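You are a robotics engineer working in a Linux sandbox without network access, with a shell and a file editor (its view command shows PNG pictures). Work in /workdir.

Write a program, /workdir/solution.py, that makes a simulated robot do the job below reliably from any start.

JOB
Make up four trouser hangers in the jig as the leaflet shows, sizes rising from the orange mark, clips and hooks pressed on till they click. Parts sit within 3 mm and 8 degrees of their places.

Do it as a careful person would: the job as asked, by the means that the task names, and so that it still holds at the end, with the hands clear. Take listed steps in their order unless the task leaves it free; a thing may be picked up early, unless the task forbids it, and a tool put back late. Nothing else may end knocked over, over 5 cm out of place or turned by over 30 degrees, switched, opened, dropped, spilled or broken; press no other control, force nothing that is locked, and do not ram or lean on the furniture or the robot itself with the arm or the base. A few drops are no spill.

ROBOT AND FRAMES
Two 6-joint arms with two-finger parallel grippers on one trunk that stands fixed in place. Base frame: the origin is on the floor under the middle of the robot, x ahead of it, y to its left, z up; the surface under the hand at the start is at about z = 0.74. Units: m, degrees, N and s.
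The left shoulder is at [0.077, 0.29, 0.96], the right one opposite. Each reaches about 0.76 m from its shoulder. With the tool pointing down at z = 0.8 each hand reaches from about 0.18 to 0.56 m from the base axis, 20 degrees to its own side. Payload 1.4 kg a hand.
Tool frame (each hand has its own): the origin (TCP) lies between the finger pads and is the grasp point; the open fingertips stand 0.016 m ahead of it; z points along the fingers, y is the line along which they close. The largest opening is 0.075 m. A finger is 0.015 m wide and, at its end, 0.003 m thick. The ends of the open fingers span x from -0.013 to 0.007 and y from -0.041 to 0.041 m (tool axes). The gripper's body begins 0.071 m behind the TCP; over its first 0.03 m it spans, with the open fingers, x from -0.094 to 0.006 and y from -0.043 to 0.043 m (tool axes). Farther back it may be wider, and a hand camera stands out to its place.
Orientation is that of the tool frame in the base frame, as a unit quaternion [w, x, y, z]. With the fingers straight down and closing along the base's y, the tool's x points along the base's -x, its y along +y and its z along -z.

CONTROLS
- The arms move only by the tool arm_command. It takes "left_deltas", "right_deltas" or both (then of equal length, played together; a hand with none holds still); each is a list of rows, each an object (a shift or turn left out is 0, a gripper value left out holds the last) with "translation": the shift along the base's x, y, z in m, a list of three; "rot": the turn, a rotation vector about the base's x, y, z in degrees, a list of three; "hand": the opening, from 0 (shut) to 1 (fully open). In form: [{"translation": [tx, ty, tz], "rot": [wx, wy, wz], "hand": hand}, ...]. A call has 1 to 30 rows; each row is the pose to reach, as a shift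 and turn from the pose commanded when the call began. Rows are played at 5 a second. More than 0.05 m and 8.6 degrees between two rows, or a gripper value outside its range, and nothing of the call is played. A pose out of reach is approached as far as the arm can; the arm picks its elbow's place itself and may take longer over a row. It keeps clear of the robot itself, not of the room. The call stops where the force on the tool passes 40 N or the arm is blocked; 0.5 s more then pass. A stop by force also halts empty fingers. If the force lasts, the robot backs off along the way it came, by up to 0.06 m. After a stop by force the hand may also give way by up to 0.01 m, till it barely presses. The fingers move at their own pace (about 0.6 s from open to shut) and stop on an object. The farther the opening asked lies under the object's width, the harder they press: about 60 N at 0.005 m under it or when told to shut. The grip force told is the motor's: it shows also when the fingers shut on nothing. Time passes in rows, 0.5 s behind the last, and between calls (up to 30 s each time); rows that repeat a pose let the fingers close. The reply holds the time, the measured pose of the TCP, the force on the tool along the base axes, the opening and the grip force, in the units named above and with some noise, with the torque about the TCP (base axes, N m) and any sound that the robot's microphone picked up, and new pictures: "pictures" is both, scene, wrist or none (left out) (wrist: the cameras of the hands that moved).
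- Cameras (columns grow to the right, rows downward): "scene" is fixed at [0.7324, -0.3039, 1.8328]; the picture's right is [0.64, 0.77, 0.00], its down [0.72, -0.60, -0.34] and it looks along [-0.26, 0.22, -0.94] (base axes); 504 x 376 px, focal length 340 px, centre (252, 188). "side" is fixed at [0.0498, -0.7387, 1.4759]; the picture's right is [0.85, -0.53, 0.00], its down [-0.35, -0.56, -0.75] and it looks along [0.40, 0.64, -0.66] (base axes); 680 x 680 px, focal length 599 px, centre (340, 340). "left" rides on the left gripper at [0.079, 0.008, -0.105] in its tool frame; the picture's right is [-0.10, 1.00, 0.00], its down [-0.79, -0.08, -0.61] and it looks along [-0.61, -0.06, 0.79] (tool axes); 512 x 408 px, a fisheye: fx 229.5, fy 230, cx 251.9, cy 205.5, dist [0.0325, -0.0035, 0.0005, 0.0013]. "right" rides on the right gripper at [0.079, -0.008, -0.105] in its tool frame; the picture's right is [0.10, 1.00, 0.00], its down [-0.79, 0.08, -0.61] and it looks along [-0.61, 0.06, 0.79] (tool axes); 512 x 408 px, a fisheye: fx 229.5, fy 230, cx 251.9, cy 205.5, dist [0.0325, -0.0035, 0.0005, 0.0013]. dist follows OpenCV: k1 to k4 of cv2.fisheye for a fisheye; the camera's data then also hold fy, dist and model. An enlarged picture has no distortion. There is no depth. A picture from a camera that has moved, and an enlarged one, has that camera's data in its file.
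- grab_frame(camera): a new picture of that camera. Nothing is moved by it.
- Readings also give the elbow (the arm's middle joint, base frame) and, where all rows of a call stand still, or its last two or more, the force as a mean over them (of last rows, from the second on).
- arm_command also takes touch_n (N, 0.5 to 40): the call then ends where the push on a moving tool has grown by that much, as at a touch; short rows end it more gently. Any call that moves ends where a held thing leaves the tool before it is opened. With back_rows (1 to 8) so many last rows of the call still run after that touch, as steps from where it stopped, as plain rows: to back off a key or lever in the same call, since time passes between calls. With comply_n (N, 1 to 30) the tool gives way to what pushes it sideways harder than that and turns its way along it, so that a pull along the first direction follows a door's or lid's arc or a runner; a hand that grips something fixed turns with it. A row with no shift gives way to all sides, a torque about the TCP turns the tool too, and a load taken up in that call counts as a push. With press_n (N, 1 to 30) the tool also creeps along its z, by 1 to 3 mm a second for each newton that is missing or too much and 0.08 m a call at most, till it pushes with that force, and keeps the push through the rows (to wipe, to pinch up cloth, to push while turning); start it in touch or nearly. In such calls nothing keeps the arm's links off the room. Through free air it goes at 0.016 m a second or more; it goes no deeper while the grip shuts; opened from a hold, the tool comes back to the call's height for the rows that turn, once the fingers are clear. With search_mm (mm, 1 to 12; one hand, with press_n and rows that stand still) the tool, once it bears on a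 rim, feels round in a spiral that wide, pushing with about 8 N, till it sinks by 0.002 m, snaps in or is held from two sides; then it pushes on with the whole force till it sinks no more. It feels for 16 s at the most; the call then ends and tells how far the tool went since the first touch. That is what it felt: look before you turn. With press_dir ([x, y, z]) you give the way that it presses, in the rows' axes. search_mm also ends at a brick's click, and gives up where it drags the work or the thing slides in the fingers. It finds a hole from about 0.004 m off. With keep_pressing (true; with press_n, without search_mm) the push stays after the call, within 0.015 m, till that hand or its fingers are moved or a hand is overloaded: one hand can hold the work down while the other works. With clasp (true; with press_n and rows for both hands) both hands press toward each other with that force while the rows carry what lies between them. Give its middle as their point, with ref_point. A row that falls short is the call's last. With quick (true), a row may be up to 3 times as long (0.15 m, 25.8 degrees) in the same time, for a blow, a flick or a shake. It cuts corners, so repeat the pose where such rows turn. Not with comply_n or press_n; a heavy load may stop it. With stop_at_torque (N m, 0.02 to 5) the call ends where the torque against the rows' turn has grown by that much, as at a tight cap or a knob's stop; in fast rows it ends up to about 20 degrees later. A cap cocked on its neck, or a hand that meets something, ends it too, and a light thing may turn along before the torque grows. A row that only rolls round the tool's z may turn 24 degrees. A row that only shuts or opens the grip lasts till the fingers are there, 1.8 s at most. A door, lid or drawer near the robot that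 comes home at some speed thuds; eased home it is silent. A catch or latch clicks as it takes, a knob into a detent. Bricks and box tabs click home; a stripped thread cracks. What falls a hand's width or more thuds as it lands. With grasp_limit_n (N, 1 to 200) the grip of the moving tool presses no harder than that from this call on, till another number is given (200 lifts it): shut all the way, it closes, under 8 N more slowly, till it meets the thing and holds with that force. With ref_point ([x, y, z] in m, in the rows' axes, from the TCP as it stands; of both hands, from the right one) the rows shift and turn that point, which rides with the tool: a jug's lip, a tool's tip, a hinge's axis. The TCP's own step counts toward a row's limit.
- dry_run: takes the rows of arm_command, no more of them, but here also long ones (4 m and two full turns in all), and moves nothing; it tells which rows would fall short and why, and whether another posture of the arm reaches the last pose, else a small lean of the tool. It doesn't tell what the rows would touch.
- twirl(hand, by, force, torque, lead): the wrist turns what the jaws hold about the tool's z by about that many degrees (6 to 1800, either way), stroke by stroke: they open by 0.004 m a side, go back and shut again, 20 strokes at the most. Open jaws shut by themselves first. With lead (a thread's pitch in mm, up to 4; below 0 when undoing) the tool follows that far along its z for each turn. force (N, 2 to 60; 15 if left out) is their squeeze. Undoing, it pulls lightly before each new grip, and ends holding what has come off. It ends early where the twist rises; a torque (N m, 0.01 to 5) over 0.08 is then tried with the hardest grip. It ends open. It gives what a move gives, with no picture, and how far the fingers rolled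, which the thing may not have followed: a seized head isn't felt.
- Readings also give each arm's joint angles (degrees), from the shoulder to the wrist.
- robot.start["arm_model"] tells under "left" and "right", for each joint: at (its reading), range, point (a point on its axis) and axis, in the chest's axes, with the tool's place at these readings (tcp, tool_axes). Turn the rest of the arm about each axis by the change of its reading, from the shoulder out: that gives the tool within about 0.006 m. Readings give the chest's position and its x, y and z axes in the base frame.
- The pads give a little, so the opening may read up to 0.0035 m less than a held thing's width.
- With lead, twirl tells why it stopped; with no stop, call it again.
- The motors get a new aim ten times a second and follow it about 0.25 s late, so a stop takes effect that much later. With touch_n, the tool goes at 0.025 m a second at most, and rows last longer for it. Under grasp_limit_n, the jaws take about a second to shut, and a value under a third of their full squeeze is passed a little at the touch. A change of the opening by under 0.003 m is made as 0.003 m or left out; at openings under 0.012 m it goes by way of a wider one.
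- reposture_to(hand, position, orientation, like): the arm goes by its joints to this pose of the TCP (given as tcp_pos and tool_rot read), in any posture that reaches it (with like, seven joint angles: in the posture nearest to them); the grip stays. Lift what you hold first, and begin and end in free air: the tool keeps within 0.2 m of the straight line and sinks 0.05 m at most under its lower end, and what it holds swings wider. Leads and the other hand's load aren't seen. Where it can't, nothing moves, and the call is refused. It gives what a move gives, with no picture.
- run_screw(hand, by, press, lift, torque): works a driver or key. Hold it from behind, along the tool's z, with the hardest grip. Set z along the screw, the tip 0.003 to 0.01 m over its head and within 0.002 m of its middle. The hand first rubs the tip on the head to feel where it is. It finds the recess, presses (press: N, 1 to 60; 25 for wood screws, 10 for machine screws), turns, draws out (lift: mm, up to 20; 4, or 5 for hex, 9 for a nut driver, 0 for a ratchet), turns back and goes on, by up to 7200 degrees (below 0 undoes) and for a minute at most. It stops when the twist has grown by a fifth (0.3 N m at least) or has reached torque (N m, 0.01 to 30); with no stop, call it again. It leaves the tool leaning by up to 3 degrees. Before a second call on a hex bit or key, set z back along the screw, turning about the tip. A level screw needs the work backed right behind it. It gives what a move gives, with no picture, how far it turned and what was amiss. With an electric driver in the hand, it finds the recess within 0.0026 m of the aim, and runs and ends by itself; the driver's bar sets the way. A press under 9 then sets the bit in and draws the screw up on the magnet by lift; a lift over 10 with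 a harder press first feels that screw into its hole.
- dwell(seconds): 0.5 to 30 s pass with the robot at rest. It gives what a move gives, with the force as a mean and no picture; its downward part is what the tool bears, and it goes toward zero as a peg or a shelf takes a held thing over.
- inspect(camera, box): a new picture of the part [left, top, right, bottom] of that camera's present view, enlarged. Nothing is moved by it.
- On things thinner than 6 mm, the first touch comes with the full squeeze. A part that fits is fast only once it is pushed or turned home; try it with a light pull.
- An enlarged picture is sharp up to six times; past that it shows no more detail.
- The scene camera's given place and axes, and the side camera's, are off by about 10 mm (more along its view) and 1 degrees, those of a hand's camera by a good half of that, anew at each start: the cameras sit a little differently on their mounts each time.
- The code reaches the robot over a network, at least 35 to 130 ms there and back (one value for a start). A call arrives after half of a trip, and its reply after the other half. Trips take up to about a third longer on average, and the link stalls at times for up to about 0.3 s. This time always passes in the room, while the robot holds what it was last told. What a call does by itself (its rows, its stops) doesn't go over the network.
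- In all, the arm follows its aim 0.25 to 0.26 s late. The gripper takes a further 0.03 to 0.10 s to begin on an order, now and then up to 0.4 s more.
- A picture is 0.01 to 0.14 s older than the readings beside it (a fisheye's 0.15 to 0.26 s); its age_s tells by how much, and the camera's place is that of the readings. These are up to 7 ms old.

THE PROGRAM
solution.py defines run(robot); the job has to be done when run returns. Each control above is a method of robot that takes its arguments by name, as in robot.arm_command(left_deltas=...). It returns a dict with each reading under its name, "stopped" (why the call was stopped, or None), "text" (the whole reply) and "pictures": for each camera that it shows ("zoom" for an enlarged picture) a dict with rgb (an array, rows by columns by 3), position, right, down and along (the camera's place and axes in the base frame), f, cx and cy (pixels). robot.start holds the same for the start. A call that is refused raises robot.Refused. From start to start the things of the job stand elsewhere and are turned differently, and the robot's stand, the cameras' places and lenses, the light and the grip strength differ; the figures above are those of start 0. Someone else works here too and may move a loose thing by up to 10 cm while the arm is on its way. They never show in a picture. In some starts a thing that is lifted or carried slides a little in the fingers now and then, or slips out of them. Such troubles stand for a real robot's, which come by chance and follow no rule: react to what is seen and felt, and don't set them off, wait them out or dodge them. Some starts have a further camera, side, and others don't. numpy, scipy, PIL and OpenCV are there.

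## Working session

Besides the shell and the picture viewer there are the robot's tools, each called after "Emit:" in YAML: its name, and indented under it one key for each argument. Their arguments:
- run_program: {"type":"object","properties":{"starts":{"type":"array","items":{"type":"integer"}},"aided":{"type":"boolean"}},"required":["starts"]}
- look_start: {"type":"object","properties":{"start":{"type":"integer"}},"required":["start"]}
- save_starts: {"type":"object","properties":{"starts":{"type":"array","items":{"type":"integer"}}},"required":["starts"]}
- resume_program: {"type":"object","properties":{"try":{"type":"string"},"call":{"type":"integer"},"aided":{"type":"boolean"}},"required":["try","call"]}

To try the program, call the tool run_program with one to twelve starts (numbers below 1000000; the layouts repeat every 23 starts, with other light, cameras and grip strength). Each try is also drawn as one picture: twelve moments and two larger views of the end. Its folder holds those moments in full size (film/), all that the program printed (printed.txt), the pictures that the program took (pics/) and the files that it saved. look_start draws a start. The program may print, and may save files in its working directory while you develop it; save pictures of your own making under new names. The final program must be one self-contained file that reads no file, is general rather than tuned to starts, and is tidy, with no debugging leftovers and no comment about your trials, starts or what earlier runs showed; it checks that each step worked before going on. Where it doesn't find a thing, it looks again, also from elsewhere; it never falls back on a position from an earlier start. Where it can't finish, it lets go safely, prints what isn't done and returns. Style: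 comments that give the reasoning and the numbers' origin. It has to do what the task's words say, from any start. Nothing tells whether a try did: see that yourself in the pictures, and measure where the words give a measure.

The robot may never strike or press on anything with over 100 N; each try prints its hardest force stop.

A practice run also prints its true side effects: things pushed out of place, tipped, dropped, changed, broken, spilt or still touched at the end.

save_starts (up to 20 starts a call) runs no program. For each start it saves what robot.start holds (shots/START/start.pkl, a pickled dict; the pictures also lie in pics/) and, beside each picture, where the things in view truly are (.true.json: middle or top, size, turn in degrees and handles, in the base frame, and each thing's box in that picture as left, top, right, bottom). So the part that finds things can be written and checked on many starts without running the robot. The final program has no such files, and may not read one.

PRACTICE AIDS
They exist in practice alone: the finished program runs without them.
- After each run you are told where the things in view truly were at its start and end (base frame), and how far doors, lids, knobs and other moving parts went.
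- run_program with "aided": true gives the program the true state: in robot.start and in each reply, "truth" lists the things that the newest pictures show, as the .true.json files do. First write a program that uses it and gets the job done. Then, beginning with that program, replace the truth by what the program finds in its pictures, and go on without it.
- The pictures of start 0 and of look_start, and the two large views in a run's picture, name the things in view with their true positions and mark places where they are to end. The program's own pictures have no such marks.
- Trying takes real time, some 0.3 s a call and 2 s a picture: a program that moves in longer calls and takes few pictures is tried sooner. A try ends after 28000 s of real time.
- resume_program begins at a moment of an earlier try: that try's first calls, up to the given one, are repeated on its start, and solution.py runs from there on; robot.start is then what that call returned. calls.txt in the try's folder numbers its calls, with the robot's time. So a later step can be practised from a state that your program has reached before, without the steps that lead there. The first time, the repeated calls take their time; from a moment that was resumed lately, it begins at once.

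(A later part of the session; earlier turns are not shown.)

```bash
cd /workdir && cat src/job.py src/cell.py
```

```text
# ---------------------------------------------------------------- handling the parts
class Lost(Trouble):
    """A part is not where it was thought to be."""

    def __init__(self, part, how):
        super().__init__(f'a {part.kind.name} {how}')
        self.part = part


def refit(view, part, need=0.3):
    """Fit a part within its doubt or, if that is clearly better, within three times as much. Tells whether it is seen."""
    tries = [Part(part.kind, part.T, part.cov * wider) for wider in (1, 9)]
    for each in tries:
        each.score = Fit(each).observe(view, each, each.likeness(view.balance), need=need)
    winner = tries[tries[1].score > tries[0].score + 0.06]
    say('fit', part.kind.name, np.round([100 * p.score for p in tries]), (winner.centre() - part.centre()) * 1000, pose_error(winner.T, part.T)[3:] / DEG, tag=1); shot(view, [winner], None)  #D
    part.T, part.cov = winner.T, winner.cov
    return winner.score >= need


class Handler(Cell):
    def __init__(self, robot):
        super().__init__(robot)
        self.failed = []

    def way_out(self, arm, T, opening, length=0.045):
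        """The shift by which an open hand at T gets clear with the most room; it also comes in that way."""
        space, back, options = self.space(), -T[:3, 2], [(1, 0.02 * UP)]
        level = unit(back * [1, 1, 0] + 0.3 * T[:3, 0] * [1, 1, 0])
        for cost, way in enumerate((unit(UP + back), UP, back, unit(back - T[:3, 0]), unit(level + 0.2 * UP), unit(0.2 * UP - level))):
            end = shifted(T, length * way)
            if arm.ease(end) > 0 and berth(arm.side, arm.posture(end)) > -0.002:
                room = min(space.room(shifted(T, share * length * way), opening) for share in (0.15, 0.3, 0.5, 0.75, 1))
                free = space.gaps(hand_points(end, opening)).min()
                options.append((0.0001 * cost - min(room, 0.002) - 0.1 * min(free, 0.015), length * way))
        return min(options, key=lambda o: o[0])[1]

    def watch(self, arm, part):
        """Refit a part to a new picture of a hand camera, taking the camera's place as right."""
        view = arm.look(apply(part.T, part.shape.corners), 0.012)
        view.screens += self.screens(arm, part)
        return refit(view, part)

    def carried(self, arm):
        arm.load.T = arm.tool() @ inv(arm.held.grip)
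        return arm.load

    def check_grip(self, arm, mm=2.0, degrees=4.0):
        """Is the part still in the fingers, and how does it sit?"""
        part, gap = self.carried(arm), arm.get('finger_gap')
        part.doubt((mm, 0.5, mm), degrees, arm.tool()[:3, :3], apply(arm.tool(), (0, 0, 0.0085)))
        if gap < 0.0008 or not (self.watch(arm, part) or gap > max(arm.held.hold.width - 0.004, 0.002)):
            arm.load = None
            raise Lost(part, 'has left the fingers')
        arm.held.grip = inv(part.T) @ arm.tool()

    def close_on(self, part, grasp, T):
        arm = grasp.arm
        arm.line(T)
        arm.settle(T, 0.0011, 2)
        if np.linalg.norm(pose_error(arm.tool(), T)[:3]) > 0.005:
            raise Trouble('the hand did not get to its grasp')
        gap = arm.grip(0, 50)
        say('closed', gap, grasp.hold.width, pose_error(arm.tool(), T) * U, arm.get('wrist_force'))  #D
        # The pads give by up to 3.5 mm.
        if not max(grasp.hold.width - 0.0045, 0.0008) < gap < grasp.hold.width + 0.003:
            raise Trouble('the fingers did not close on the part as planned')
        arm.load, arm.held = part, grasp

    def pick(self, part, grasp):
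        arm, planned = grasp.arm, part.T
        self.failed.append(grasp)
        self.travel(arm, arm.joints_for(shifted(grasp.T, self.way_out(arm, grasp.T, grasp.opening))), grasp.opening)
        part.doubt((1.5, 1.5, 0.8), 0.7 if part.kind is BARS else 1.5)
        if not self.watch(arm, part):
            raise Lost(part, 'is not where it was')
        moved = part.T @ inv(planned)
        yaw = 0 if grasp.hold.round and abs(planned[2, :3] @ grasp.hold.axis) > 0.9 else math.atan2(moved[1, 0], moved[0, 0])
        self.close_on(part, grasp, pose(rz(yaw) @ grasp.T[:3, :3], apply(moved, grasp.T[:3, 3])))
        arm.line(shifted(arm.tool(), 0.035 * UP))
        self.check_grip(arm, 2, 1.5 if part.kind is BARS else 4)
        self.failed.pop()

    def hand_over(self, giver, step):
        grasp, taker, part = step.grasp, step.grasp.arm, giver.load
        self.failed.append(grasp)
        self.travel(giver, giver.joints_for(step.place @ giver.held.grip))
        self.travel(taker, taker.joints_for(self.carried(giver).T @ backed(grasp.grip, 0.035)), grasp.opening)
        part.doubt(2.5, 2)
        if not self.watch(taker, part):
            raise Trouble('the part is not seen in the other hand')
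        self.close_on(part, grasp, part.T @ grasp.grip)
        giver.load = None
        giver.grip(giver.held.hold.width + 0.012)
        giver.line(backed(giver.tool(), 0.04))
        self.check_grip(taker)
        self.failed.pop()

    def let_go(self, arm, opening):
        self.carried(arm)
        arm.load = None
        arm.grip(opening)
        arm.line(shifted(arm.tool(), self.way_out(arm, arm.tool(), opening)))

    def lay_down(self, arm, step):
        part = arm.load
        self.travel(arm, arm.joints_for(shifted(step.grasp.T, 0.035 * UP)))
        arm.line(step.grasp.T)
        self.let_go(arm, step.grasp.opening)
        part.T = come_to_rest(part.kind, part.T, self.jig)

    def recover(self, trouble):
        """After a step has gone wrong: free the empty hands, see what the others hold, and find what is lost."""
        lost = [trouble.part] if isinstance(trouble, Lost) else []
        for arm in self.arms:
            if arm.load:
                try:
                    self.check_grip(arm)
                except Lost as loss:
                    lost.append(loss.part)
        for arm in self.arms:
            if not arm.load:
                self.back_off(arm)
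        for part in lost:
            self.parts.remove(part)
            self.search(part.centre())

    def back_off(self, arm):
        """Take an empty hand out from among things."""
        other = self.other(arm)
        opening = arm.get('finger_gap') + 0.01 * (arm.get('grip_force') > 5)
        arm.grip(opening)
        if other.load and np.linalg.norm(arm.tool()[:3, 3] - other.tool()[:3, 3]) < 0.15:
            arm.line(backed(arm.tool(), 0.035 if arm.ease(backed(arm.tool(), 0.035)) > 0 else 0))
        elif self.space().gaps(hand_points(arm.tool(), opening)).min() < 0.008:
            arm.line(shifted(arm.tool(), self.way_out(arm, arm.tool(), opening)))


# ---------------------------------------------------------------- moving about and looking
class Cell:
    """The two arms, the fixture and the parts as far as they are known."""

    def __init__(self, robot):
        self.link = Link(robot)
        self.arms = [Arm(self.link, side) for side in ('left', 'right')]
        self.parts, self.jig, self.dice = [], None, np.random.default_rng(0)

    def other(self, arm):
        return self.arms[arm is self.arms[0]]

    def space(self, but=None):
        return Space(self.jig, [p for p in self.parts if all(p is not arm.load for arm in self.arms)], but)

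    def screens(self, arm, but=None):
        """What may hide things from an arm's camera, besides its own hand."""
        other = self.other(arm)
        return [Thing(JIG, self.jig), *other.hand_things(other.tool()), *(p for p in self.parts if p is not but)]

    def outline(self, arm, q):
        """Points on an arm's hand and its load in the posture q."""
        T = arm.true_pose(q)
        points = hand_points(T, arm.get('finger_gap'))[::4]
        return np.vstack([points, apply(T @ inv(arm.held.grip), arm.load.kind.coarse[::3])]) if arm.load else points

    def ways(self, arm, start, goal):
        """Paths to try: the tool goes straight, then in ever higher arches, then by random detours."""
        share = np.linspace(0, 1, int(np.abs(goal - start).max() / (5 * DEG)) + 8)[:, None]
        plain = start + share * (goal - start)
        a, b = fk(arm.side, start)[:3, 3], fk(arm.side, goal)[:3, 3]
        for height in (0, 0.025, 0.05, 0.09, 0.15):
            path = plain.copy()
            for q, aim in zip(path, a + share * (b - a) + height * np.minimum(1, 6 * share * (1 - share)) * UP):
                for _ in range(3):
                    at = fk(arm.side, q)[:3, 3]
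                    J = jacobian(arm.side, q, at)[:, :3]
                    q[:3] = np.clip(q[:3] + np.linalg.solve(J.T @ J + 0.004 * np.eye(3), J.T @ (aim - at)), LOW[:3], HIGH[:3])
            yield path
        for size in np.linspace(5, 50, 200) * DEG:
            yield np.clip(plain + np.sin(share * math.pi * [1, 2]) @ (self.dice.normal(size=(2, 6)) * [[size], [size / 3]]), LOW, HIGH)

    def travel(self, arm, goal, opening=None, ask=True):
        """Take an arm to the posture `goal` on a path that touches nothing. With `ask` the other arm may make way."""
        other, space, start = self.other(arm), self.space(), arm.reading()[0]
        balls, hand = link_centres(other.side, other.reading()[0]), cKDTree(self.outline(other, other.reading()[0]))

        def room(q):
            points, own = self.outline(arm, q), link_centres(arm.side, q)
            return np.array([min(space.gaps(points).min(), space.gaps(own[8:], 0.08).min() - 0.04),
                             min(hand.query(points, distance_upper_bound=0.06)[0].min(), cdist(balls, points).min() - 0.05,
                                 cdist(own, hand.data).min() - 0.05, cdist(balls, own).min() - 0.09), berth(arm.side, q)])

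        ends = [(np.minimum(room(q), 1) - 0.002, fk(arm.side, q)[:3, 3]) for q in (start, goal)]

        def clear(q):
            # 18 mm from things, 40 mm from the other arm and 8 mm from the berth, but less near an end that is closer.
            at = fk(arm.side, q)[:3, 3]
            return (room(q) > np.min([[0.018, 0.04, 0.008]] + [gap + 0.15 * np.linalg.norm(at - end) for gap, end in ends], 0)).all()

        may_ask = ask and not other.load
        ways = [] if may_ask and ends[1][0][1] < 0.05 else self.ways(arm, start, goal)
        for path in itertools.islice(ways, 5 if may_ask else None):
            if all(clear(q) for q in itertools.chain(path[3::4], path, (path[1:] + path[:-1]) / 2)):
                arm.follow(path[1:], opening=opening)
                if np.abs(arm.reading()[0] - goal).max() > 5 * DEG:
                    raise Trouble(f'the {arm.side} arm fell short')
                return
        if not may_ask:
            say('nopath', arm.side, start / DEG, goal / DEG, [gap * 1000 for gap, _ in ends])  #D
            raise Trouble('there is no free path')
        self.stand_by(other, 20 if abs(other.reading()[0][0] - parked(other.side, 20)[0]) > 4 * DEG else 70)
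        self.travel(arm, goal, opening, ask=False)

    def stand_by(self, arm, heading=20):
        goal = parked(arm.side, heading)
        if np.abs(arm.reading()[0] - goal).max() > 4 * DEG:
            self.travel(arm, goal, ask=False)

    def viewpoints(self, arm, target, near, far):
        """Reachable tool poses with the target in the hand camera's view, above the fingers, and the rays' slants."""
        angles = self.dice.uniform([-180, -55, -40], [180, 20, 40], (1500, 3))
        tools = np.tile(np.eye(4), (len(angles), 1, 1))
        tools[:, :3, :3] = Rotation.from_euler('ZYX', angles, degrees=True).as_matrix() @ DOWN
        rays = tools[:, :3, :3] @ ry(-14 * DEG) @ Z
        tools[:, :3, 3] = target - tools[:, :3, :3] @ arm.mount()[:3, 3] - rays * self.dice.uniform(near, far, (len(rays), 1))
        good = (arm.ease(tools) > 6) & (tools[:, 2, 3] > BOARD_TOP + 0.06) & (tools[:, 0, 3] > 0.2)
        return tools[good], np.arccos(-rays[good, 2])

    def measure_mount(self, arm):
        """Where the hand camera sits, from the fingers that it sees at three openings."""
        cov = arm.errors_cov[:6, :6]
        for opening in (0.07, 0.008, 0.03):
            arm.grip(opening, rows=3)
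            view = arm.look(apply(arm.tool(), [(0, s * (opening / 2 + 0.008), 0.016) for s in (-1, 1)] + [(0, 0, -0.03)]), 0.012)
            view.T, view.cov, view.screens = arm.mount(), cov + spread(0.3, 0.05), []
            fingers = Shape([np.array(p) + [0, s * opening * 500, 0] for s in (-1, 1) for p in finger_pieces(s)[:2]])
            quality = Fit(view).observe(view, Thing(fingers, np.eye(4)), most=500)
            arm.errors[:6], cov = pose_error(view.T, arm.nominal_mount), view.cov
            say('mount', arm.side, round(quality, 2), arm.errors[:6] * U)  #D
        arm.errors_cov[:6, :6] = cov

    def sight_jig(self, arm, first=False):
        """Learn the arm's errors from the jig as its camera sees it now."""
        fixture, H = Thing(JIG, self.jig), arm.slope(arm.camera, arm.errors)
        doubt = H @ arm.errors_cov @ H.T + spread(1.2, 0.3)
        view = arm.look(apply(self.jig, box((-0.115, 0.115), (-0.13, 0.13), (0, 0.052))), 0.05 if first else 0.015, 2 * doubt)
        view.screens += self.screens(arm)[1:]
        if first:
            # Centimetres may be missing as yet: the orange strip gives a better beginning.
            view.T = self.jig @ inv(spot_jig(view)[0]) @ view.T
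            fixture.cov = spread((6, 6, 10), (3, 3, 2))
            Fit(fixture).observe(view, fixture, need=0.2, most=500)
            view.T, view.cov, fixture.T = self.jig @ inv(fixture.T) @ view.T, spread(4, 1), self.jig
        quality = Fit(view).observe(view, fixture, most=600)
        off = pose_error(view.T, arm.camera())
        say('jig', arm.side, round(quality, 2), off * U, round(off @ np.linalg.solve(doubt + view.cov, off))); shot(view, [fixture], 'jig')  #D
        if quality < 0.38 or off @ np.linalg.solve(doubt + view.cov, off) > 40:
            return None
        arm.learn(arm.camera, view.T, view.cov + spread(0.45, 0.1))
        return view

    def calibrate(self, arm):
        """Look at the jig from postures that tell most about the arm's errors."""
        def worth(T):
            q = arm.posture(T)
            H = arm.slope(lambda errors: arm.true_pose(q, errors) @ arm.mount(errors), arm.errors)
            return np.linalg.slogdet(H @ arm.errors_cov @ H.T + spread(0.5, 0.12))[1]

        floors, space = [], self.space()
        for _ in range(12):
            tools, slants = self.viewpoints(arm, self.jig[:3, 3], 0.25 if floors else 0.33, 0.38)
            tools = tools[slants < 47 * DEG] if floors else tools[np.argsort(slants)[:20]]
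            tools = list(itertools.islice((T for T in tools if T[2, 3] > BOARD_TOP + 0.11 and roomy(space, T)), 15))
            self.travel(arm, arm.posture(max(tools, key=worth) if floors else tools[0]))
            view = self.sight_jig(arm, first=not floors)
            floors += [self.floor_colour(view)] if view else []
            if len(floors) == 6:
                balance = self.floor / np.median(floors, 0)
                arm.balance = balance / balance[1]
                return self.stand_by(arm)
        raise Trouble('a hand camera does not find the jig')

    def anchor(self, arm):
        """The scene camera's places are off by a centimetre or more: move the map to where this arm finds it."""
        off = np.r_[arm.errors[16:18], 0]
        self.jig, self.scene = shifted(self.jig, -off), shifted(self.scene, -off)
        for part in self.parts:
            part.T = shifted(part.T, -off)
        arm.errors[16:18] = 0

    def get_ready(self):
        for arm in self.arms:
            self.measure_mount(arm)
        self.survey()
        self.calibrate(self.arms[0])
        self.anchor(self.arms[0])
        self.calibrate(self.arms[1])
        self.take_stock()

    def floor_colour(self, view):
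        grid = np.linspace(-0.07, 0.07, 9)
        colours = view.sample(view.rgb, view.project(apply(self.jig, box(grid, grid, (0.004,))))) + 1
        return np.median(colours / colours[:, 1:2], 0)

    def scene_pictures(self):
        """The scene camera's whole view and enlarged tiles of the table, each about 0.36 m wide."""
        whole = self.link.call('grab_frame', camera='scene')['pictures']['scene']
        view = View(whole, camera_pose(whole))
        centre = (spot_jig(view)[0] if self.jig is None else self.jig)[:3, 3]
        pixels = view.project(centre + box(np.arange(-0.27, 0.24, 0.01), np.arange(-0.51, 0.52, 0.01), (0,)))
        pixels = pixels[view.inside(pixels, 0)]
        size = (0.36 * view.f / np.linalg.norm(view.T[:3, 3] - centre) * np.array([1, 0.75])).astype(int)
        first = pixels.min(0).astype(int)
        corners = np.minimum(first + np.unique(((pixels - first) // size).astype(int), axis=0) * size, view.size - size)
        return [whole] + [self.link.call('inspect', camera='scene', box=[*c.tolist(), *(c + size).tolist()])['pictures']['zoom']
                          for c in corners]

    def survey(self):
        """Find the fixture and the parts with the scene camera, the arms being out of the way."""
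        for arm in self.arms:
            arm.follow([parked(arm.side, 70)])
        pictures = self.scene_pictures()

        def top_view(jig, half, pixel):
            return from_above([View(p, self.scene) for p in pictures], jig @ pose(None, (-0.02, 0, 0)), half, pixel)

        self.scene = camera_pose(pictures[0])
        rough = spot_jig(View(pictures[0], self.scene))[0]
        ray = 0.015 * np.r_[rough[:3, 3] - self.scene[:3, 3], 0, 0, 0]
        fixture = Thing(JIG, rough, spread((3, 4, 1), 1.3) + np.outer(ray, ray))
        top = top_view(rough, (0.22, 0.47), 0.001)
        for cov in (fixture.cov, spread(1, 0.2)):
            fixture.cov = cov
            quality = Fit(fixture).observe(top, fixture, need=0.2, most=700)
            say('fixture', round(quality, 2), pose_error(fixture.T, rough) * U)  #D
        # The fixture is level: whatever tilt it shows is the camera's.
        self.jig = levelled(pose(fixture.T[:3, :3], rough[:3, 3]), BOARD_TOP)
        self.scene = self.jig @ inv(fixture.T) @ self.scene
        top = top_view(self.jig, (0.26, 0.52), 0.0008)
        top.balance = table_balance(top, self.jig)
        self.floor = self.floor_colour(top) * top.balance
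        found = find_parts(top, self.jig, KINDS, top.covered)
        self.parts = [p for kind in KINDS for p in [p for p in found if p.kind is kind][:kind.count]]
        say('survey', ' '.join(p.kind.name[:2] + '%d' % (100 * p.score) for p in self.parts)); shot(top, self.parts + [Thing(JIG, self.jig)], 'survey')  #D

    def look_down(self, target, radius):
        """A hand camera's picture of a round patch, from as straight above as an arm gets, and that arm."""
        space, options = self.space(), []
        for arm in self.arms:
            near = max(0.19, 2.2 * radius)
            tools, slants = self.viewpoints(arm, target, near, near + 0.1)
            costs = (4 * slants ** 2 + 0.25 * np.abs(arm.posture(tools) - arm.reading()[0]).max(1)
                     + 4 * np.linalg.norm(tools[:, :3, 3] - target, axis=1))
            options += [(costs[k], arm, tools[k]) for k in itertools.islice((k for k in np.argsort(costs) if roomy(space, tools[k])), 1)]
        if not options:
            raise Trouble('no hand camera gets a view of a place')
        _, arm, T = min(options, key=lambda o: o[0])
        other = self.other(arm)
        sight = np.linspace(target, apply(T, arm.mount()[:3, 3]), 8)
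        if cdist(sight, np.vstack([self.outline(other, other.reading()[0]), link_centres(other.side, other.reading()[0])])).min() < radius + 0.03:
            self.stand_by(other)
        self.travel(arm, arm.posture(T), 0.06)
        return arm.look(target + np.array(lathe([(radius, 0)], 8)), 0.005), arm

    def finds_in(self, view, centre, radius, kinds, most):
        """Loose parts that a hand camera's picture may show round a point."""
        top = from_above([view], pose(None, (*centre[:2], BOARD_TOP)), (radius + 0.01,) * 2, 0.0008)
        coarse = top.ground[::4, ::4]
        behind_hand = view.hidden(coarse.reshape(-1, 3)).reshape(coarse.shape[:2]).astype(np.uint8)
        top.balance, top.screens = view.balance, view.screens
        allowed = top.covered & (cv2.resize(cv2.dilate(behind_hand, None), top.covered.shape[::-1]) == 0)
        return find_parts(top, self.jig, kinds, allowed, most)

    def is_known(self, part, but=None):
        return any(p.kind is part.kind and p is not but and np.linalg.norm(p.centre() - part.centre()) < 0.012
                   and overlap(part, p) > 0.5 for p in self.parts)

    def examine(self, part):
        """Look at a loose part from close by and settle how it lies. Tells whether it is there."""
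        kind, centre = part.kind, part.centre()
        radius = np.linalg.norm(kind.coarse - kind.centre, axis=1).max() + 0.025
        view, arm = self.look_down(centre, radius)
        tries = [Part(kind, part.T)] + [p for p in self.finds_in(view, centre, radius, [kind], 4) if np.linalg.norm(p.centre() - centre) < 0.03]
        if kind is CLIPS:
            tries += [Part(kind, turned(p.T, rot(math.pi * p.T[:3, 0]), apply(p.T, (0, 0, 0.028)))) for p in tries]
        view.screens += self.screens(arm, part)
        for each in tries:
            each.doubt((2, 2, 1.5), (2, 2, 1) if kind is BARS else 4)
            fit = Fit(each)
            each.score = (fit.observe(view, each, each.likeness(view.balance), need=0.2) + fit.support) / 2 * (not self.is_known(each, part))
        winner = max(tries, key=lambda p: p.score + 0.03 * (p is tries[0]))
        say('examine', kind.name, np.round([100 * p.score for p in tries]), (winner.centre() - centre) * 1000, 'at', apply(inv(self.jig), winner.centre()) * 1000, winner.T[2, :3]); shot(view, [winner], 'exam')  #D
        part.T, part.cov, part.score = winner.T, winner.cov, winner.score
        return part.score > 0.38

    def lacking(self):
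        return [kind for kind in KINDS if sum(p.kind is kind for p in self.parts) < kind.count]

    def search(self, near=None):
        """Go over the table with the hand cameras until no part is missing, beginning at a point or along the edges."""
        spots = apply(self.jig, box((-0.19, 0.15, -0.02), np.linspace(-0.425, 0.425, 6), (0,)))
        if near is not None:
            spots = sorted([np.r_[near[:2], BOARD_TOP], *spots], key=lambda spot: np.linalg.norm(spot - near))
        for spot in spots:
            if not self.lacking():
                return
            radius = 0.17 if BARS in self.lacking() else 0.135
            for part in self.finds_in(self.look_down(spot, radius)[0], spot, radius, self.lacking(), 10):
                if part.score > 0.38 and part.kind in self.lacking() and not self.is_known(part):
                    say('candidate', part.kind.name, round(part.score, 2))  #D
                    if self.examine(part):
                        self.parts.append(part)

    def take_stock(self):
        """Have a close look at what the scene camera left in doubt, and search for what it did not show."""
        for part in [p for p in self.parts if p.score < 0.5]:
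            if not self.examine(part):
                self.parts.remove(part)
        self.search()


def roomy(space, T):
    return space.gaps(hand_points(T, 0.06)[::4], 0.04).min() > 0.03 and (HAND_CORNERS @ T[0]).min() > 0.21


def parked(side, heading):
    """A posture with the hand drawn in above the table, swung outward by `heading` degrees."""
    return np.array([heading if side == 'left' else -heading, 15, 85, 75, 0, 0]) * DEG
```

```bash
cd /workdir && cat src/arm.py src/route.py src/parts.py
```

```text
# ---------------------------------------------------------------- cameras and arms
def camera_pose(picture):
    u, _, v = np.linalg.svd(np.array([picture['right'], picture['down'], picture['along']]).T)
    return pose(u @ v, picture['position'])


class Trouble(Exception):
    """A step did not work out."""


class Link:
    """The robot, with its newest readings."""

    def __init__(self, robot):
        self.robot, self.read, self.lenses = robot, dict(robot.start), robot.start['pictures']
        self.clicks = 0

    def call(self, name, **arguments):
        try:
            reply = getattr(self.robot, name)(**arguments)
        except self.robot.Refused as refusal:
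            raise Trouble(f'the robot refused a call ({refusal})') from None
        self.read.update(reply)
        self.clicks += any(line.startswith('heard') and ('snap' in line or 'click' in line) for line in reply['text'].split('\n'))
        return reply

    def enlarge(self, camera, T, points, margin):
        """A picture of the points and a margin round them, from the camera thought to be at T."""
        lens = self.lenses[camera]
        c = apply(inv(T), np.atleast_2d(points))
        far = np.linalg.norm(c, axis=1)[:, None]
        sideways = np.cross(c, [0, 1, 0]) / far
        c = np.vstack([c + s * margin * d for s in (-1, 1) for d in (sideways, np.cross(c, sideways) / far)])
        if 'dist' in lens:
            r = np.hypot(c[:, 0], c[:, 1]) + 1e-9
            angle = np.minimum(np.arctan2(r, c[:, 2]), 62 * DEG)
            # An enlarged picture is rectified, so the corners of a wide one would take up most of it.
            flat = np.clip(c[:, :2] * (angle * (1 + lens['dist'][0] * angle ** 2) / r)[:, None], [-0.62, -0.8], [0.62, 0.7])
        else:
            flat = c[:, :2] / c[:, 2:]
        pixels = flat * lens['f'] + [lens['cx'], lens['cy']]
        size = np.array(lens['rgb'].shape[1::-1])
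        low = np.clip(np.floor(pixels.min(0)), 0, size - 30)
        high = np.clip(np.ceil(pixels.max(0)), low + 30, size)
        return self.call('inspect', camera=camera, box=[int(v) for v in (*low, *high)])['pictures']['zoom']


class Arm:
    STIFFNESS = np.array([330, 435, 370, 14, 14, 14])
    # Unknowns: camera shift and turn on its mount, joint zeros, sag of four joints, shift of the base.
    DOUBT = np.r_[[0.005] * 3, [0.4 * DEG] * 3, np.array([1.5, 1, 1, 2.5, 2.5, 3]) * DEG,
                  np.array([0.06, 0.15, 0.3, 0.3]) * DEG, 0.02, 0.02, 0.004, 0.7 * DEG, 0.7 * DEG]

    def __init__(self, link, side):
        self.link, self.side = link, side
        self.errors, self.errors_cov = np.zeros(len(self.DOUBT)), np.diag(self.DOUBT ** 2)
        self.nominal_mount = inv(self.reading()[1]) @ camera_pose(link.lenses[side])
        self.load = self.held = self.balance = None

    def get(self, name):
        return self.link.read[f'{self.side}_{name}']

    def reading(self):
        """Joint angles and tool pose as read. The position is told more finely than the angles."""
        q = joints_of(self.side, self.get('joint angles'))
        return q, pose(fk(self.side, q)[:3, :3], self.get('tcp_pos'))

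    def bent(self, q, errors):
        """How far the joints truly are from their readings: a zero error, and sag under the links' weight."""
        points, axes, T = chain(self.side, q)
        centres = np.array([*(points[1:4] + points[2:5]) / 2, apply(T, [-0.044, 0, -0.11])])
        weights = -9.81 * np.array([1.5, 1.0, 0.5, 1.1])
        levers = np.array([weights[j:] @ (centres[j:] - points[j + 1]) for j in range(4)])
        torques = axes[1:5, 0] * levers[:, 1] - axes[1:5, 1] * levers[:, 0]
        return errors[6:12] + np.r_[0, errors[12:16] * torques, 0]

    def footing(self, errors):
        return pose(rot([*errors[19:], 0]), BASE[self.side] + errors[16:19]) @ pose(None, -BASE[self.side])

    def true_pose(self, q, errors=None):
        errors = self.errors if errors is None else errors
        return self.footing(errors) @ fk(self.side, q + self.bent(q, errors))

    def tool(self, errors=None):
        q, T = self.reading()
        true = self.true_pose(q, errors)
        true[:3, 3] += T[:3, 3] - fk(self.side, q)[:3, 3]
        return true

    def mount(self, errors=None):
        return nudged(self.nominal_mount, (self.errors if errors is None else errors)[:6])

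    def camera(self, errors=None):
        return self.tool(errors) @ self.mount(errors)

    def posture(self, T):
        """Roughly the readings at which the tool is at T, for one pose or many."""
        return ik(self.side, shifted(T, -self.errors[16:19])) - self.errors[6:12]

    def ease(self, *poses):
        return np.minimum.reduce([leeway(self.posture(T)) for T in poses])

    def joints_for(self, T):
        """The readings at which the tool truly is at T."""
        true = ik(self.side, inv(self.footing(self.errors)) @ T)
        if leeway(true - self.errors[6:12]) < -3:
            raise Trouble('a pose is out of reach')
        return np.clip(true - self.bent(true - self.errors[6:12], self.errors), LOW, HIGH)

    def slope(self, predict, errors):
        here = predict(errors)
        return np.array([pose_error(predict(errors + d), here) for d in 1e-4 * np.eye(len(errors))]).T / 1e-4

    def learn(self, predict, seen, cov):
        """Kalman update of the arm's errors from one measured pose."""
        errors = self.errors
        for _ in range(2):
            H = self.slope(predict, errors)
            gain = self.errors_cov @ H.T @ np.linalg.inv(H @ self.errors_cov @ H.T + cov)
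            errors = self.errors + gain @ (pose_error(seen, predict(errors)) + H @ (errors - self.errors))
        self.errors, self.errors_cov = errors, self.errors_cov - gain @ H @ self.errors_cov

    def hand_things(self, T):
        half = self.get('finger_gap') / 2
        return [Thing(shape, T @ pose(None, (0, y, 0))) for shape, y in zip([*FINGERS, PALM], (-half, half, 0))]

    def look(self, points, margin, cov=None):
        T = self.camera()
        view = View(self.link.enlarge(self.side, T, points, margin), T, spread(1.0, 0.25) if cov is None else cov)
        view.screens, view.balance = self.hand_things(self.tool()), self.balance
        return view

    def send(self, poses, origin, opening=None, **options):
        """Play poses (as read) as rows, which count from the pose `origin`."""
        hand = {} if opening is None else {'hand': float(np.clip(opening / 0.075, 0, 1))}
        rows = [{'translation': d[:3].tolist(), 'rot': (d[3:] / DEG).tolist(), **hand}
                for d in (pose_error(T, origin) for T in poses)]
        return self.link.call('arm_command', **{self.side + '_deltas': rows}, **options)

    def follow(self, waypoints, pace=1.0, **options):
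        """Go through joint readings, in rows of at most 36 mm and 7 degrees times `pace`, easing in and out."""
        q, origin = self.reading()
        fine = [origin]
        for goal in waypoints:
            n = int(np.abs(goal - q).max() / DEG) + 1
            fine += [fk(self.side, q + (goal - q) * (k + 1) / n) for k in range(n)]
            q = goal
        moves = np.array([pose_error(b, a) for a, b in zip(fine, fine[1:])])
        cost = np.maximum(np.linalg.norm(moves[:, :3], axis=1) / 0.036, np.linalg.norm(moves[:, 3:], axis=1) / (7 * DEG))
        total = np.r_[0, np.cumsum(cost + 1e-9)]
        n = int(total[-1] / pace) + (3 if total[-1] > 0.15 else 1)
        sizes = np.minimum(1, np.minimum(np.arange(n) + 1, np.arange(n)[::-1] + 0.6) / 2)
        poses = []
        for at in np.cumsum(sizes) / sizes.sum() * total[-1]:
            k = min(np.searchsorted(total, at) - 1, len(moves) - 1)
            poses.append(nudged(fine[k], moves[k] * (at - total[k]) / (total[k + 1] - total[k])))
        poses.append(poses[-1])
        for k in range(0, len(poses), 30):
            stopped = self.send(poses[k:k + 30], origin, **options)['stopped']
            origin = poses[k:k + 30][-1]
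            if stopped:
                raise Trouble(f'the {self.side} arm was stopped ({stopped})')

    def line(self, T, pace=0.35, **options):
        """Take the tool straight to the true pose T."""
        here = self.tool()
        d = pose_error(T, here)
        n = int(max(np.linalg.norm(d[:3]) / 0.008, np.linalg.norm(d[3:]) / (3 * DEG))) + 1
        waypoints = [self.joints_for(nudged(here, d * (k + 1) / n)) for k in range(n)]
        self.follow(waypoints, pace, **options)

    def settle(self, T, within, tries=3):
        """Friction leaves the tool a millimetre or two off: send the rest until the readings agree."""
        goal = fk(self.side, self.joints_for(T))
        for _ in range(tries):
            now = self.reading()[1]
            d = pose_error(goal, now)
            if np.linalg.norm(d[:3]) < within and np.linalg.norm(d[3:]) < DEG:
                break
            self.send([nudged(now, d * np.repeat([0.9, 0.9 if np.linalg.norm(d[3:]) > 0.6 * DEG else 0], 3))], now)

    def grip(self, opening, force=None, rows=1):
        now = self.reading()[1]
        self.send([now] * rows, now, opening, **({} if force is None else {'grasp_limit_n': force}))
        return self.get('finger_gap')

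    def press(self, point):
        """Push straight down with a point of the tool's frame, ever harder, until something clicks.

        The wrist is so soft that a lower aim alone would swing the fingers sideways. So each joint is sent just as
        far ahead as its spring will give under the force. Play in the joints takes up a third of that again.
        """
        q, origin = self.reading()
        give = jacobian(self.side, q, apply(origin, point)).T @ -UP / self.STIFFNESS
        clicks, aims = self.link.clicks, [origin]
        # The stiffest fit takes about 25 N, and at 40 N the robot stops by itself.
        while self.link.clicks == clicks and len(aims) < 15 and self.get('wrist_force')[2] < 33:
            aims.append(fk(self.side, q + 4 * len(aims) * give))
            if self.send([aims[-1]] * 2, aims[-2])['stopped']:
                return
            say('press', 4 * len(aims) - 4, (apply(self.reading()[1], point) - apply(origin, point)) * 1000, self.get('wrist_force'))  #D
        self.send(aims[::-1], aims[-1])


# ---------------------------------------------------------------- from where a part lies to where it belongs
class Step:
    """What to do next with a held part, and the cost of all that remains."""

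    def __init__(self, cost=np.inf, what=None, grasp=None, place=None):
        self.cost, self.what, self.grasp, self.place = cost, what, grasp, place

    def __lt__(self, other):
        return self.cost < other.cost


def grips_in_air(arm, kind):
    """Grasps from all sides, for a hand that only holds a part while the other takes it anew."""
    for hold in kind.holds:
        for y, _, cost in closings(hold, np.eye(4))[::6 if hold.round else 1]:
            for lean in range(0, 360, 30) if hold.cost + cost < 1 else ():
                z = rot(y * lean * DEG) @ unit(np.cross(y, X if abs(y[0]) < 0.9 else Y))
                grip = pose(np.c_[np.cross(y, z), y, z], hold.centre) @ pose(None, (-0.0005, 0, -0.0085))
                if own_room(kind, grip, hold.width + 0.005) > 0:
                    yield Grasp(arm, hold, None, grip, None, hold.cost)


class Route:
    """Plans the grasps that take a part to `goal`: directly, from hand to hand, or by laying it down."""

    def __init__(self, arms, kind, goal, space, failed, dice):
        self.arms, self.kind, self.space, self.places = arms, kind, space, goal @ kind.twins
        self.failed, self.dice = failed, dice
        self.finals = {arm: best(grasps(arm, kind, goal, space, fitting=True, each=4), 30) for arm in arms}

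    def ranked(self, found):
        """Grasps by their cost, with a surcharge on those that are like one that has failed."""
        def cost(g):
            alike = (f.arm is g.arm and f.hold is g.hold and np.linalg.norm(f.grip - g.grip) < 0.6 for f in self.failed)
            return g.cost + 2 * sum(alike)
        return sorted((Grasp(g.arm, g.hold, g.T, g.grip, g.opening, cost(g)) for g in found), key=lambda g: g.cost)

    def directly(self, held, slack=0.0):
        end = held.hold.fitting and setting(self.kind, held, self.places, self.space, slack)
        return Step(end.cost, 'fit', end) if end else Step()

    def by_hand(self, held, again=False, slack=0.0, limit=np.inf):
        other, = (arm for arm in self.arms if arm is not held.arm)
        if self.kind in MARKERS or not self.finals[held.arm if again else other]:
            return Step()
        wanted = sorted(grips_in_air(other, self.kind), key=lambda g: g.cost + abs(g.grip[:3, 2] @ held.grip[:3, 2] + 0.4)) \
            if again else self.ranked(self.finals[other])
        steps = [Step()]
        for taker in itertools.islice(passes(self.kind, held, wanted, slack), 25 if again else 6):
            if 2.5 + taker.cost > min(limit, min(steps).cost) or len(steps) > 3:
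                break
            rest = self.by_hand(taker).cost if again else 0
            if rest < np.inf:
                place, cost = station(self.kind, held, taker, self.space)
                steps += [Step(2 + taker.cost + cost + rest, 'pass', taker, place)] * (place is not None)
        return min(steps)

    def resting_places(self):
        """Poses in which the part could be let go on a free spot of the board, and their costs."""
        jig, kind = self.space.jig, self.kind
        spots = apply(jig, [(x, y, 0) for x in np.arange(-0.16, 0.13, 0.02) for y in np.arange(-0.38, 0.39, 0.02)
                            if x < -0.145 or abs(y) > 0.16])
        spots = spots[spots[:, 0] > 0.27]
        free = self.space.tree.query(spots + 0.03 * UP)[0]
        reach = sum(np.maximum(np.linalg.norm((spots - BASE[arm.side])[:, :2], axis=1) - 0.46, 0) for arm in self.arms)
        spot_costs = 8 * reach + 100 * np.maximum(0.06 - free, 0)
        keep = np.argsort(spot_costs)[:40]
        places, costs = [], []
        for R, cost in kind.releases:
            for yaw in range(0, 360, 20):
                T = pose(rz(yaw * DEG) @ R) @ pose(None, -kind.centre)
                lift = 0.0015 - apply(T, kind.shape.corners)[:, 2].min()
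                places += [shifted(T, spot + lift * UP) for spot in spots[keep]]
                costs += list(spot_costs[keep] + cost)
        return np.array(places), np.array(costs)

    def layings(self, held):
        """Ways to lay a held part down on a free spot, the easiest first."""
        places, costs = self.resting_places()
        costs = costs + awkwardness(held.arm, places @ held.grip) + self.dice.random(len(costs))
        opening = held.hold.width + 0.012
        for k in np.argsort(costs)[:600]:
            tool, points = places[k] @ held.grip, apply(places[k], self.kind.coarse)
            if np.isfinite(costs[k]) and self.space.tree.query(points)[0].min() > 0.007 and (ground(self.space.jig, points) == BOARD_TOP).all():
                lift = max(0, BOARD_TOP + 0.0015 - hand_points(tool, opening)[TIPS, 2].min()) * UP
                if lift[2] < 0.005 and self.space.room(shifted(tool, lift), opening) > 0 and berth(held.arm.side, held.arm.posture(tool)) > 0.005:
                    yield Step(8 + costs[k], 'lay', Grasp(held.arm, held.hold, shifted(tool, lift), held.grip, opening, 0), places[k])

    def by_table(self, held):
        """Lay the part down so that, if possible, the next grasp leads to the goal."""
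        steps = [Step()]
        for step in itertools.islice(self.layings(held), 8):
            onward = self.first_grasp(come_to_rest(self.kind, step.place, self.space.jig), may_lay=False).cost
            steps.append(Step(step.cost + min(onward, 20), 'lay', step.grasp, step.place))
            if onward < 1.5 * len(steps):
                break
        return min(steps)

    def next_step(self, held):
        """The part is in the hand, a little off what was planned: allow for that."""
        step = self.directly(held, 0.0015)
        for again in (False, True):
            step = step if step.what else self.by_hand(held, again, 0.002)
        return step if step.what else self.by_table(held)

    def first_grasp(self, T, may_lay=True, must_lay=False):
        """How to take up the part from the pose T."""
        kind, space, steps = self.kind, self.space, [Step()]
        for arm in self.arms if not must_lay else ():
            found = grasps(arm, kind, T, space, fitting=True, onward=lambda grips: awkwardness(arm, self.places[:, None] @ grips).min(0))
            for grasp in self.ranked(best(found, 40)):
                if grasp.cost < min(steps).cost:
                    steps.append(Step(grasp.cost + self.directly(grasp).cost, 'fit', grasp))
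        if min(steps).cost < 3.5:
            return min(steps)
        picks = self.ranked(g for arm in self.arms for g in best(grasps(arm, kind, T, space, each=4 if kind in MARKERS else 2), 25))
        picks = picks or self.ranked(best(last_resorts(self.arms, kind, T, space), 10))
        for again in (False, True) if not must_lay else ():
            for grasp in picks[:8] if again else picks:
                left = min(steps).cost - grasp.cost
                if left > (7 if again else 3):
                    steps.append(Step(grasp.cost + self.by_hand(grasp, again, limit=left).cost, 'pass', grasp))
        if may_lay and min(steps).cost == np.inf:
            steps += [Step(grasp.cost + next(self.layings(grasp), Step()).cost, 'lay', grasp) for grasp in picks[:12]]
        return min(steps)


def come_to_rest(kind, T, jig):
    """Where a part will be after it is let go at T, just above the board."""
    part = Part(kind, T)
    if kind in MARKERS and T[2, 2] > 0.7:
        part.T = turned(T, rot(unit(np.cross(T[:3, 2], UP)) * math.acos(min(T[2, 2], 1))), part.centre())
    part.let_rest(jig)
    return part.T


# A marker that is let go within 54 degrees of upright (11 mm radius, middle 8 mm up) rocks on to its end.
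BARS.releases, CLIPS.releases = [(ON_FACE, 0), (ON_BACK, 0)], [(ON_FACE, 0), (ON_BACK, 0), (ON_SIDE, 1), (ON_SIDE.T, 1)]
HOOKS.releases = BARS.releases
for each in MARKERS:
    each.releases = [(ry(tilt * DEG) @ rz(spin * DEG), cost) for tilt, cost in ((0, 0), (15, 0.3), (30, 0.8), (90, 4))
                     for spin in range(0, 360 if tilt else 1, 30)]

# ---------------------------------------------------------------- the parts, in mm
def jig_pieces():
    pieces = [box((-115, 115), (-130, 130), (0, 4)), box((-115.2, -101), (-70, 70), (0, 4.3))]
    gaps = [-118.85, -90, -30, 30, 90, 118.85]
    for s in (-1, 1):
        pieces.append(box((-115, 115), (s * 110, s * 130), (4, 41)))
        pieces.append([(x, s * y, z) for x in (-115, 115)
                       for y, z in ((120.6, 41), (130, 41), (130, 52), (122.7, 52), (120.6, 48.6))])
        pieces += [box((a + 3.85, b - 3.85), (s * 110, s * 120.6), (41, 48.6))
                   + box((a + 5.85, b - 5.85), (s * 110, s * 120.6), (52,)) for a, b in zip(gaps, gaps[1:])]
    return pieces


SOCKETS = [(95, 187 + 66 * k) for k in range(4)]
PEGS = [(x, -190 - 62 * k) for x in (-55, -135) for k in range(4)]


def board_pieces():
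    """The board that the jig is fixed to, with its holders for hooks, clips and bars."""
    return ([box((-190, 150), (-430, 430), (-10, 0))]
            + [lathe([(r, 0), (r, z)], 16, at) for at in SOCKETS for r, z in ((7.8, 15.7), (2.6, 16))]
            + [box((x - 3, x + 3), (y - 12, y + 12), (0, 18)) for x, y in PEGS]
            + [box((x + s * 4.5, x + s * 9.5), (y - 5.5, y + 5.5), (0, 10))
               for x in range(-145, 12, 52) for y in (245, 335) for s in (-1, 1)])


def bar_pieces(sides=24):
    bumps = [[(x, s * at + y, z) for x in (-3.6, 3.6) for y, z in ((-3.5, 17.5), (0, 22.5), (3.5, 17.5))]
             for s in (-1, 1) for at in (60.5, 89.5)]
    return [box((-3.45, 3.45), (-119.8, 119.8), (0.7, 17.5)), lathe([(10, 3.7), (10, 21.1)], sides),
            lathe([(5.9, 21.1), (5.9, 38)], sides), lathe([(2.5, 37), (2.5, 38.25)], 12)] + bumps


def clip_pieces():
    pieces = [box((-8.1, 8.1), (-11, 11), (41, 45))]
    for s in (-1, 1):
        for profile in (((6, 0), (8.1, 0), (8.1, 41), (4, 41), (4, 4.4)), ((4.6, 45), (8.1, 45), (9.5, 55.7), (6.9, 56))):
            pieces.append([(s * x, y, z) for y in (-11, 11) for x, z in profile])
        pieces.append(box((s * 8.1, s * 8.7), (-4, 4), (20, 44)))
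    return pieces


def marker_pieces(sides=24):
    return [lathe([(11, 0), (11, 16)], sides), lathe([(6.4, -0.25), (6.4, 16.25)], sides)]


LOOP_Z, LOOP_R = 72.7, 20.3
WIRE = np.array([(0, 30.3), (0, 45.9)] + [(-LOOP_R * math.cos(a), LOOP_Z + LOOP_R * math.sin(a))
                                        for a in np.linspace(-71, 200, 15) * DEG])


def hook_pieces(sides=24):
    runs = np.diff(WIRE, axis=0)
    runs /= np.linalg.norm(runs, axis=1)[:, None]
    mitres = np.vstack([runs[:1], runs]) + np.vstack([runs, runs[-1:]])
    mitres *= 2 / (mitres * mitres).sum(1)[:, None]
    rings = [[(a, y + b * v, z - b * u) for a, b, _ in lathe([(1.6, 0)], sides // 2)]
             for (y, z), (u, v) in zip(WIRE, mitres)]
    return [lathe([(1.3, 0), (2, 1.2), (2, 14)], sides // 2), lathe([(7.5, 14), (7.5, 27.3), (3.8, 30.3)], sides)] + \
        [a + b for a, b in zip(rings, rings[1:])]


def finger_pieces(s):
    """The finger on side s of the tool, with its pad in the plane y = 0."""
    levels = [box((back, 7), (s * inner, s * outer), (z,)) for z, back, inner, outer in (
        (14.5, -5.5, 0, 2.9), (-11.4, -26.9, 0.5, 7.5), (-37.8, -51.4, 2.5, 17.9), (-53, -98, 3.5, 23), (-71, -98, 4, 24))]
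    return [a + b for a, b in zip(levels, levels[1:])]


JIG, BAR, CLIP, MARKER, HOOK = (Shape(jig_pieces() + board_pieces(), 2.5), Shape(bar_pieces()), Shape(clip_pieces(), 0.8),
                                Shape(marker_pieces(), 0.7), Shape(hook_pieces(), fuzz=0.45))
# A clip's outline is nearly the same end for end: only its steel spring and its bridge tell which is the top.
CLIP.telltale = cKDTree(CLIP.points).query(CLIP.points * [1, 1, -1] + [0, 0, 0.056])[0] > 0.002
FINGERS = [Shape(finger_pieces(s)) for s in (-1, 1)]
PALM = Shape([box((-97, 7), (-44, 44), (-90, -64))], 6)
```

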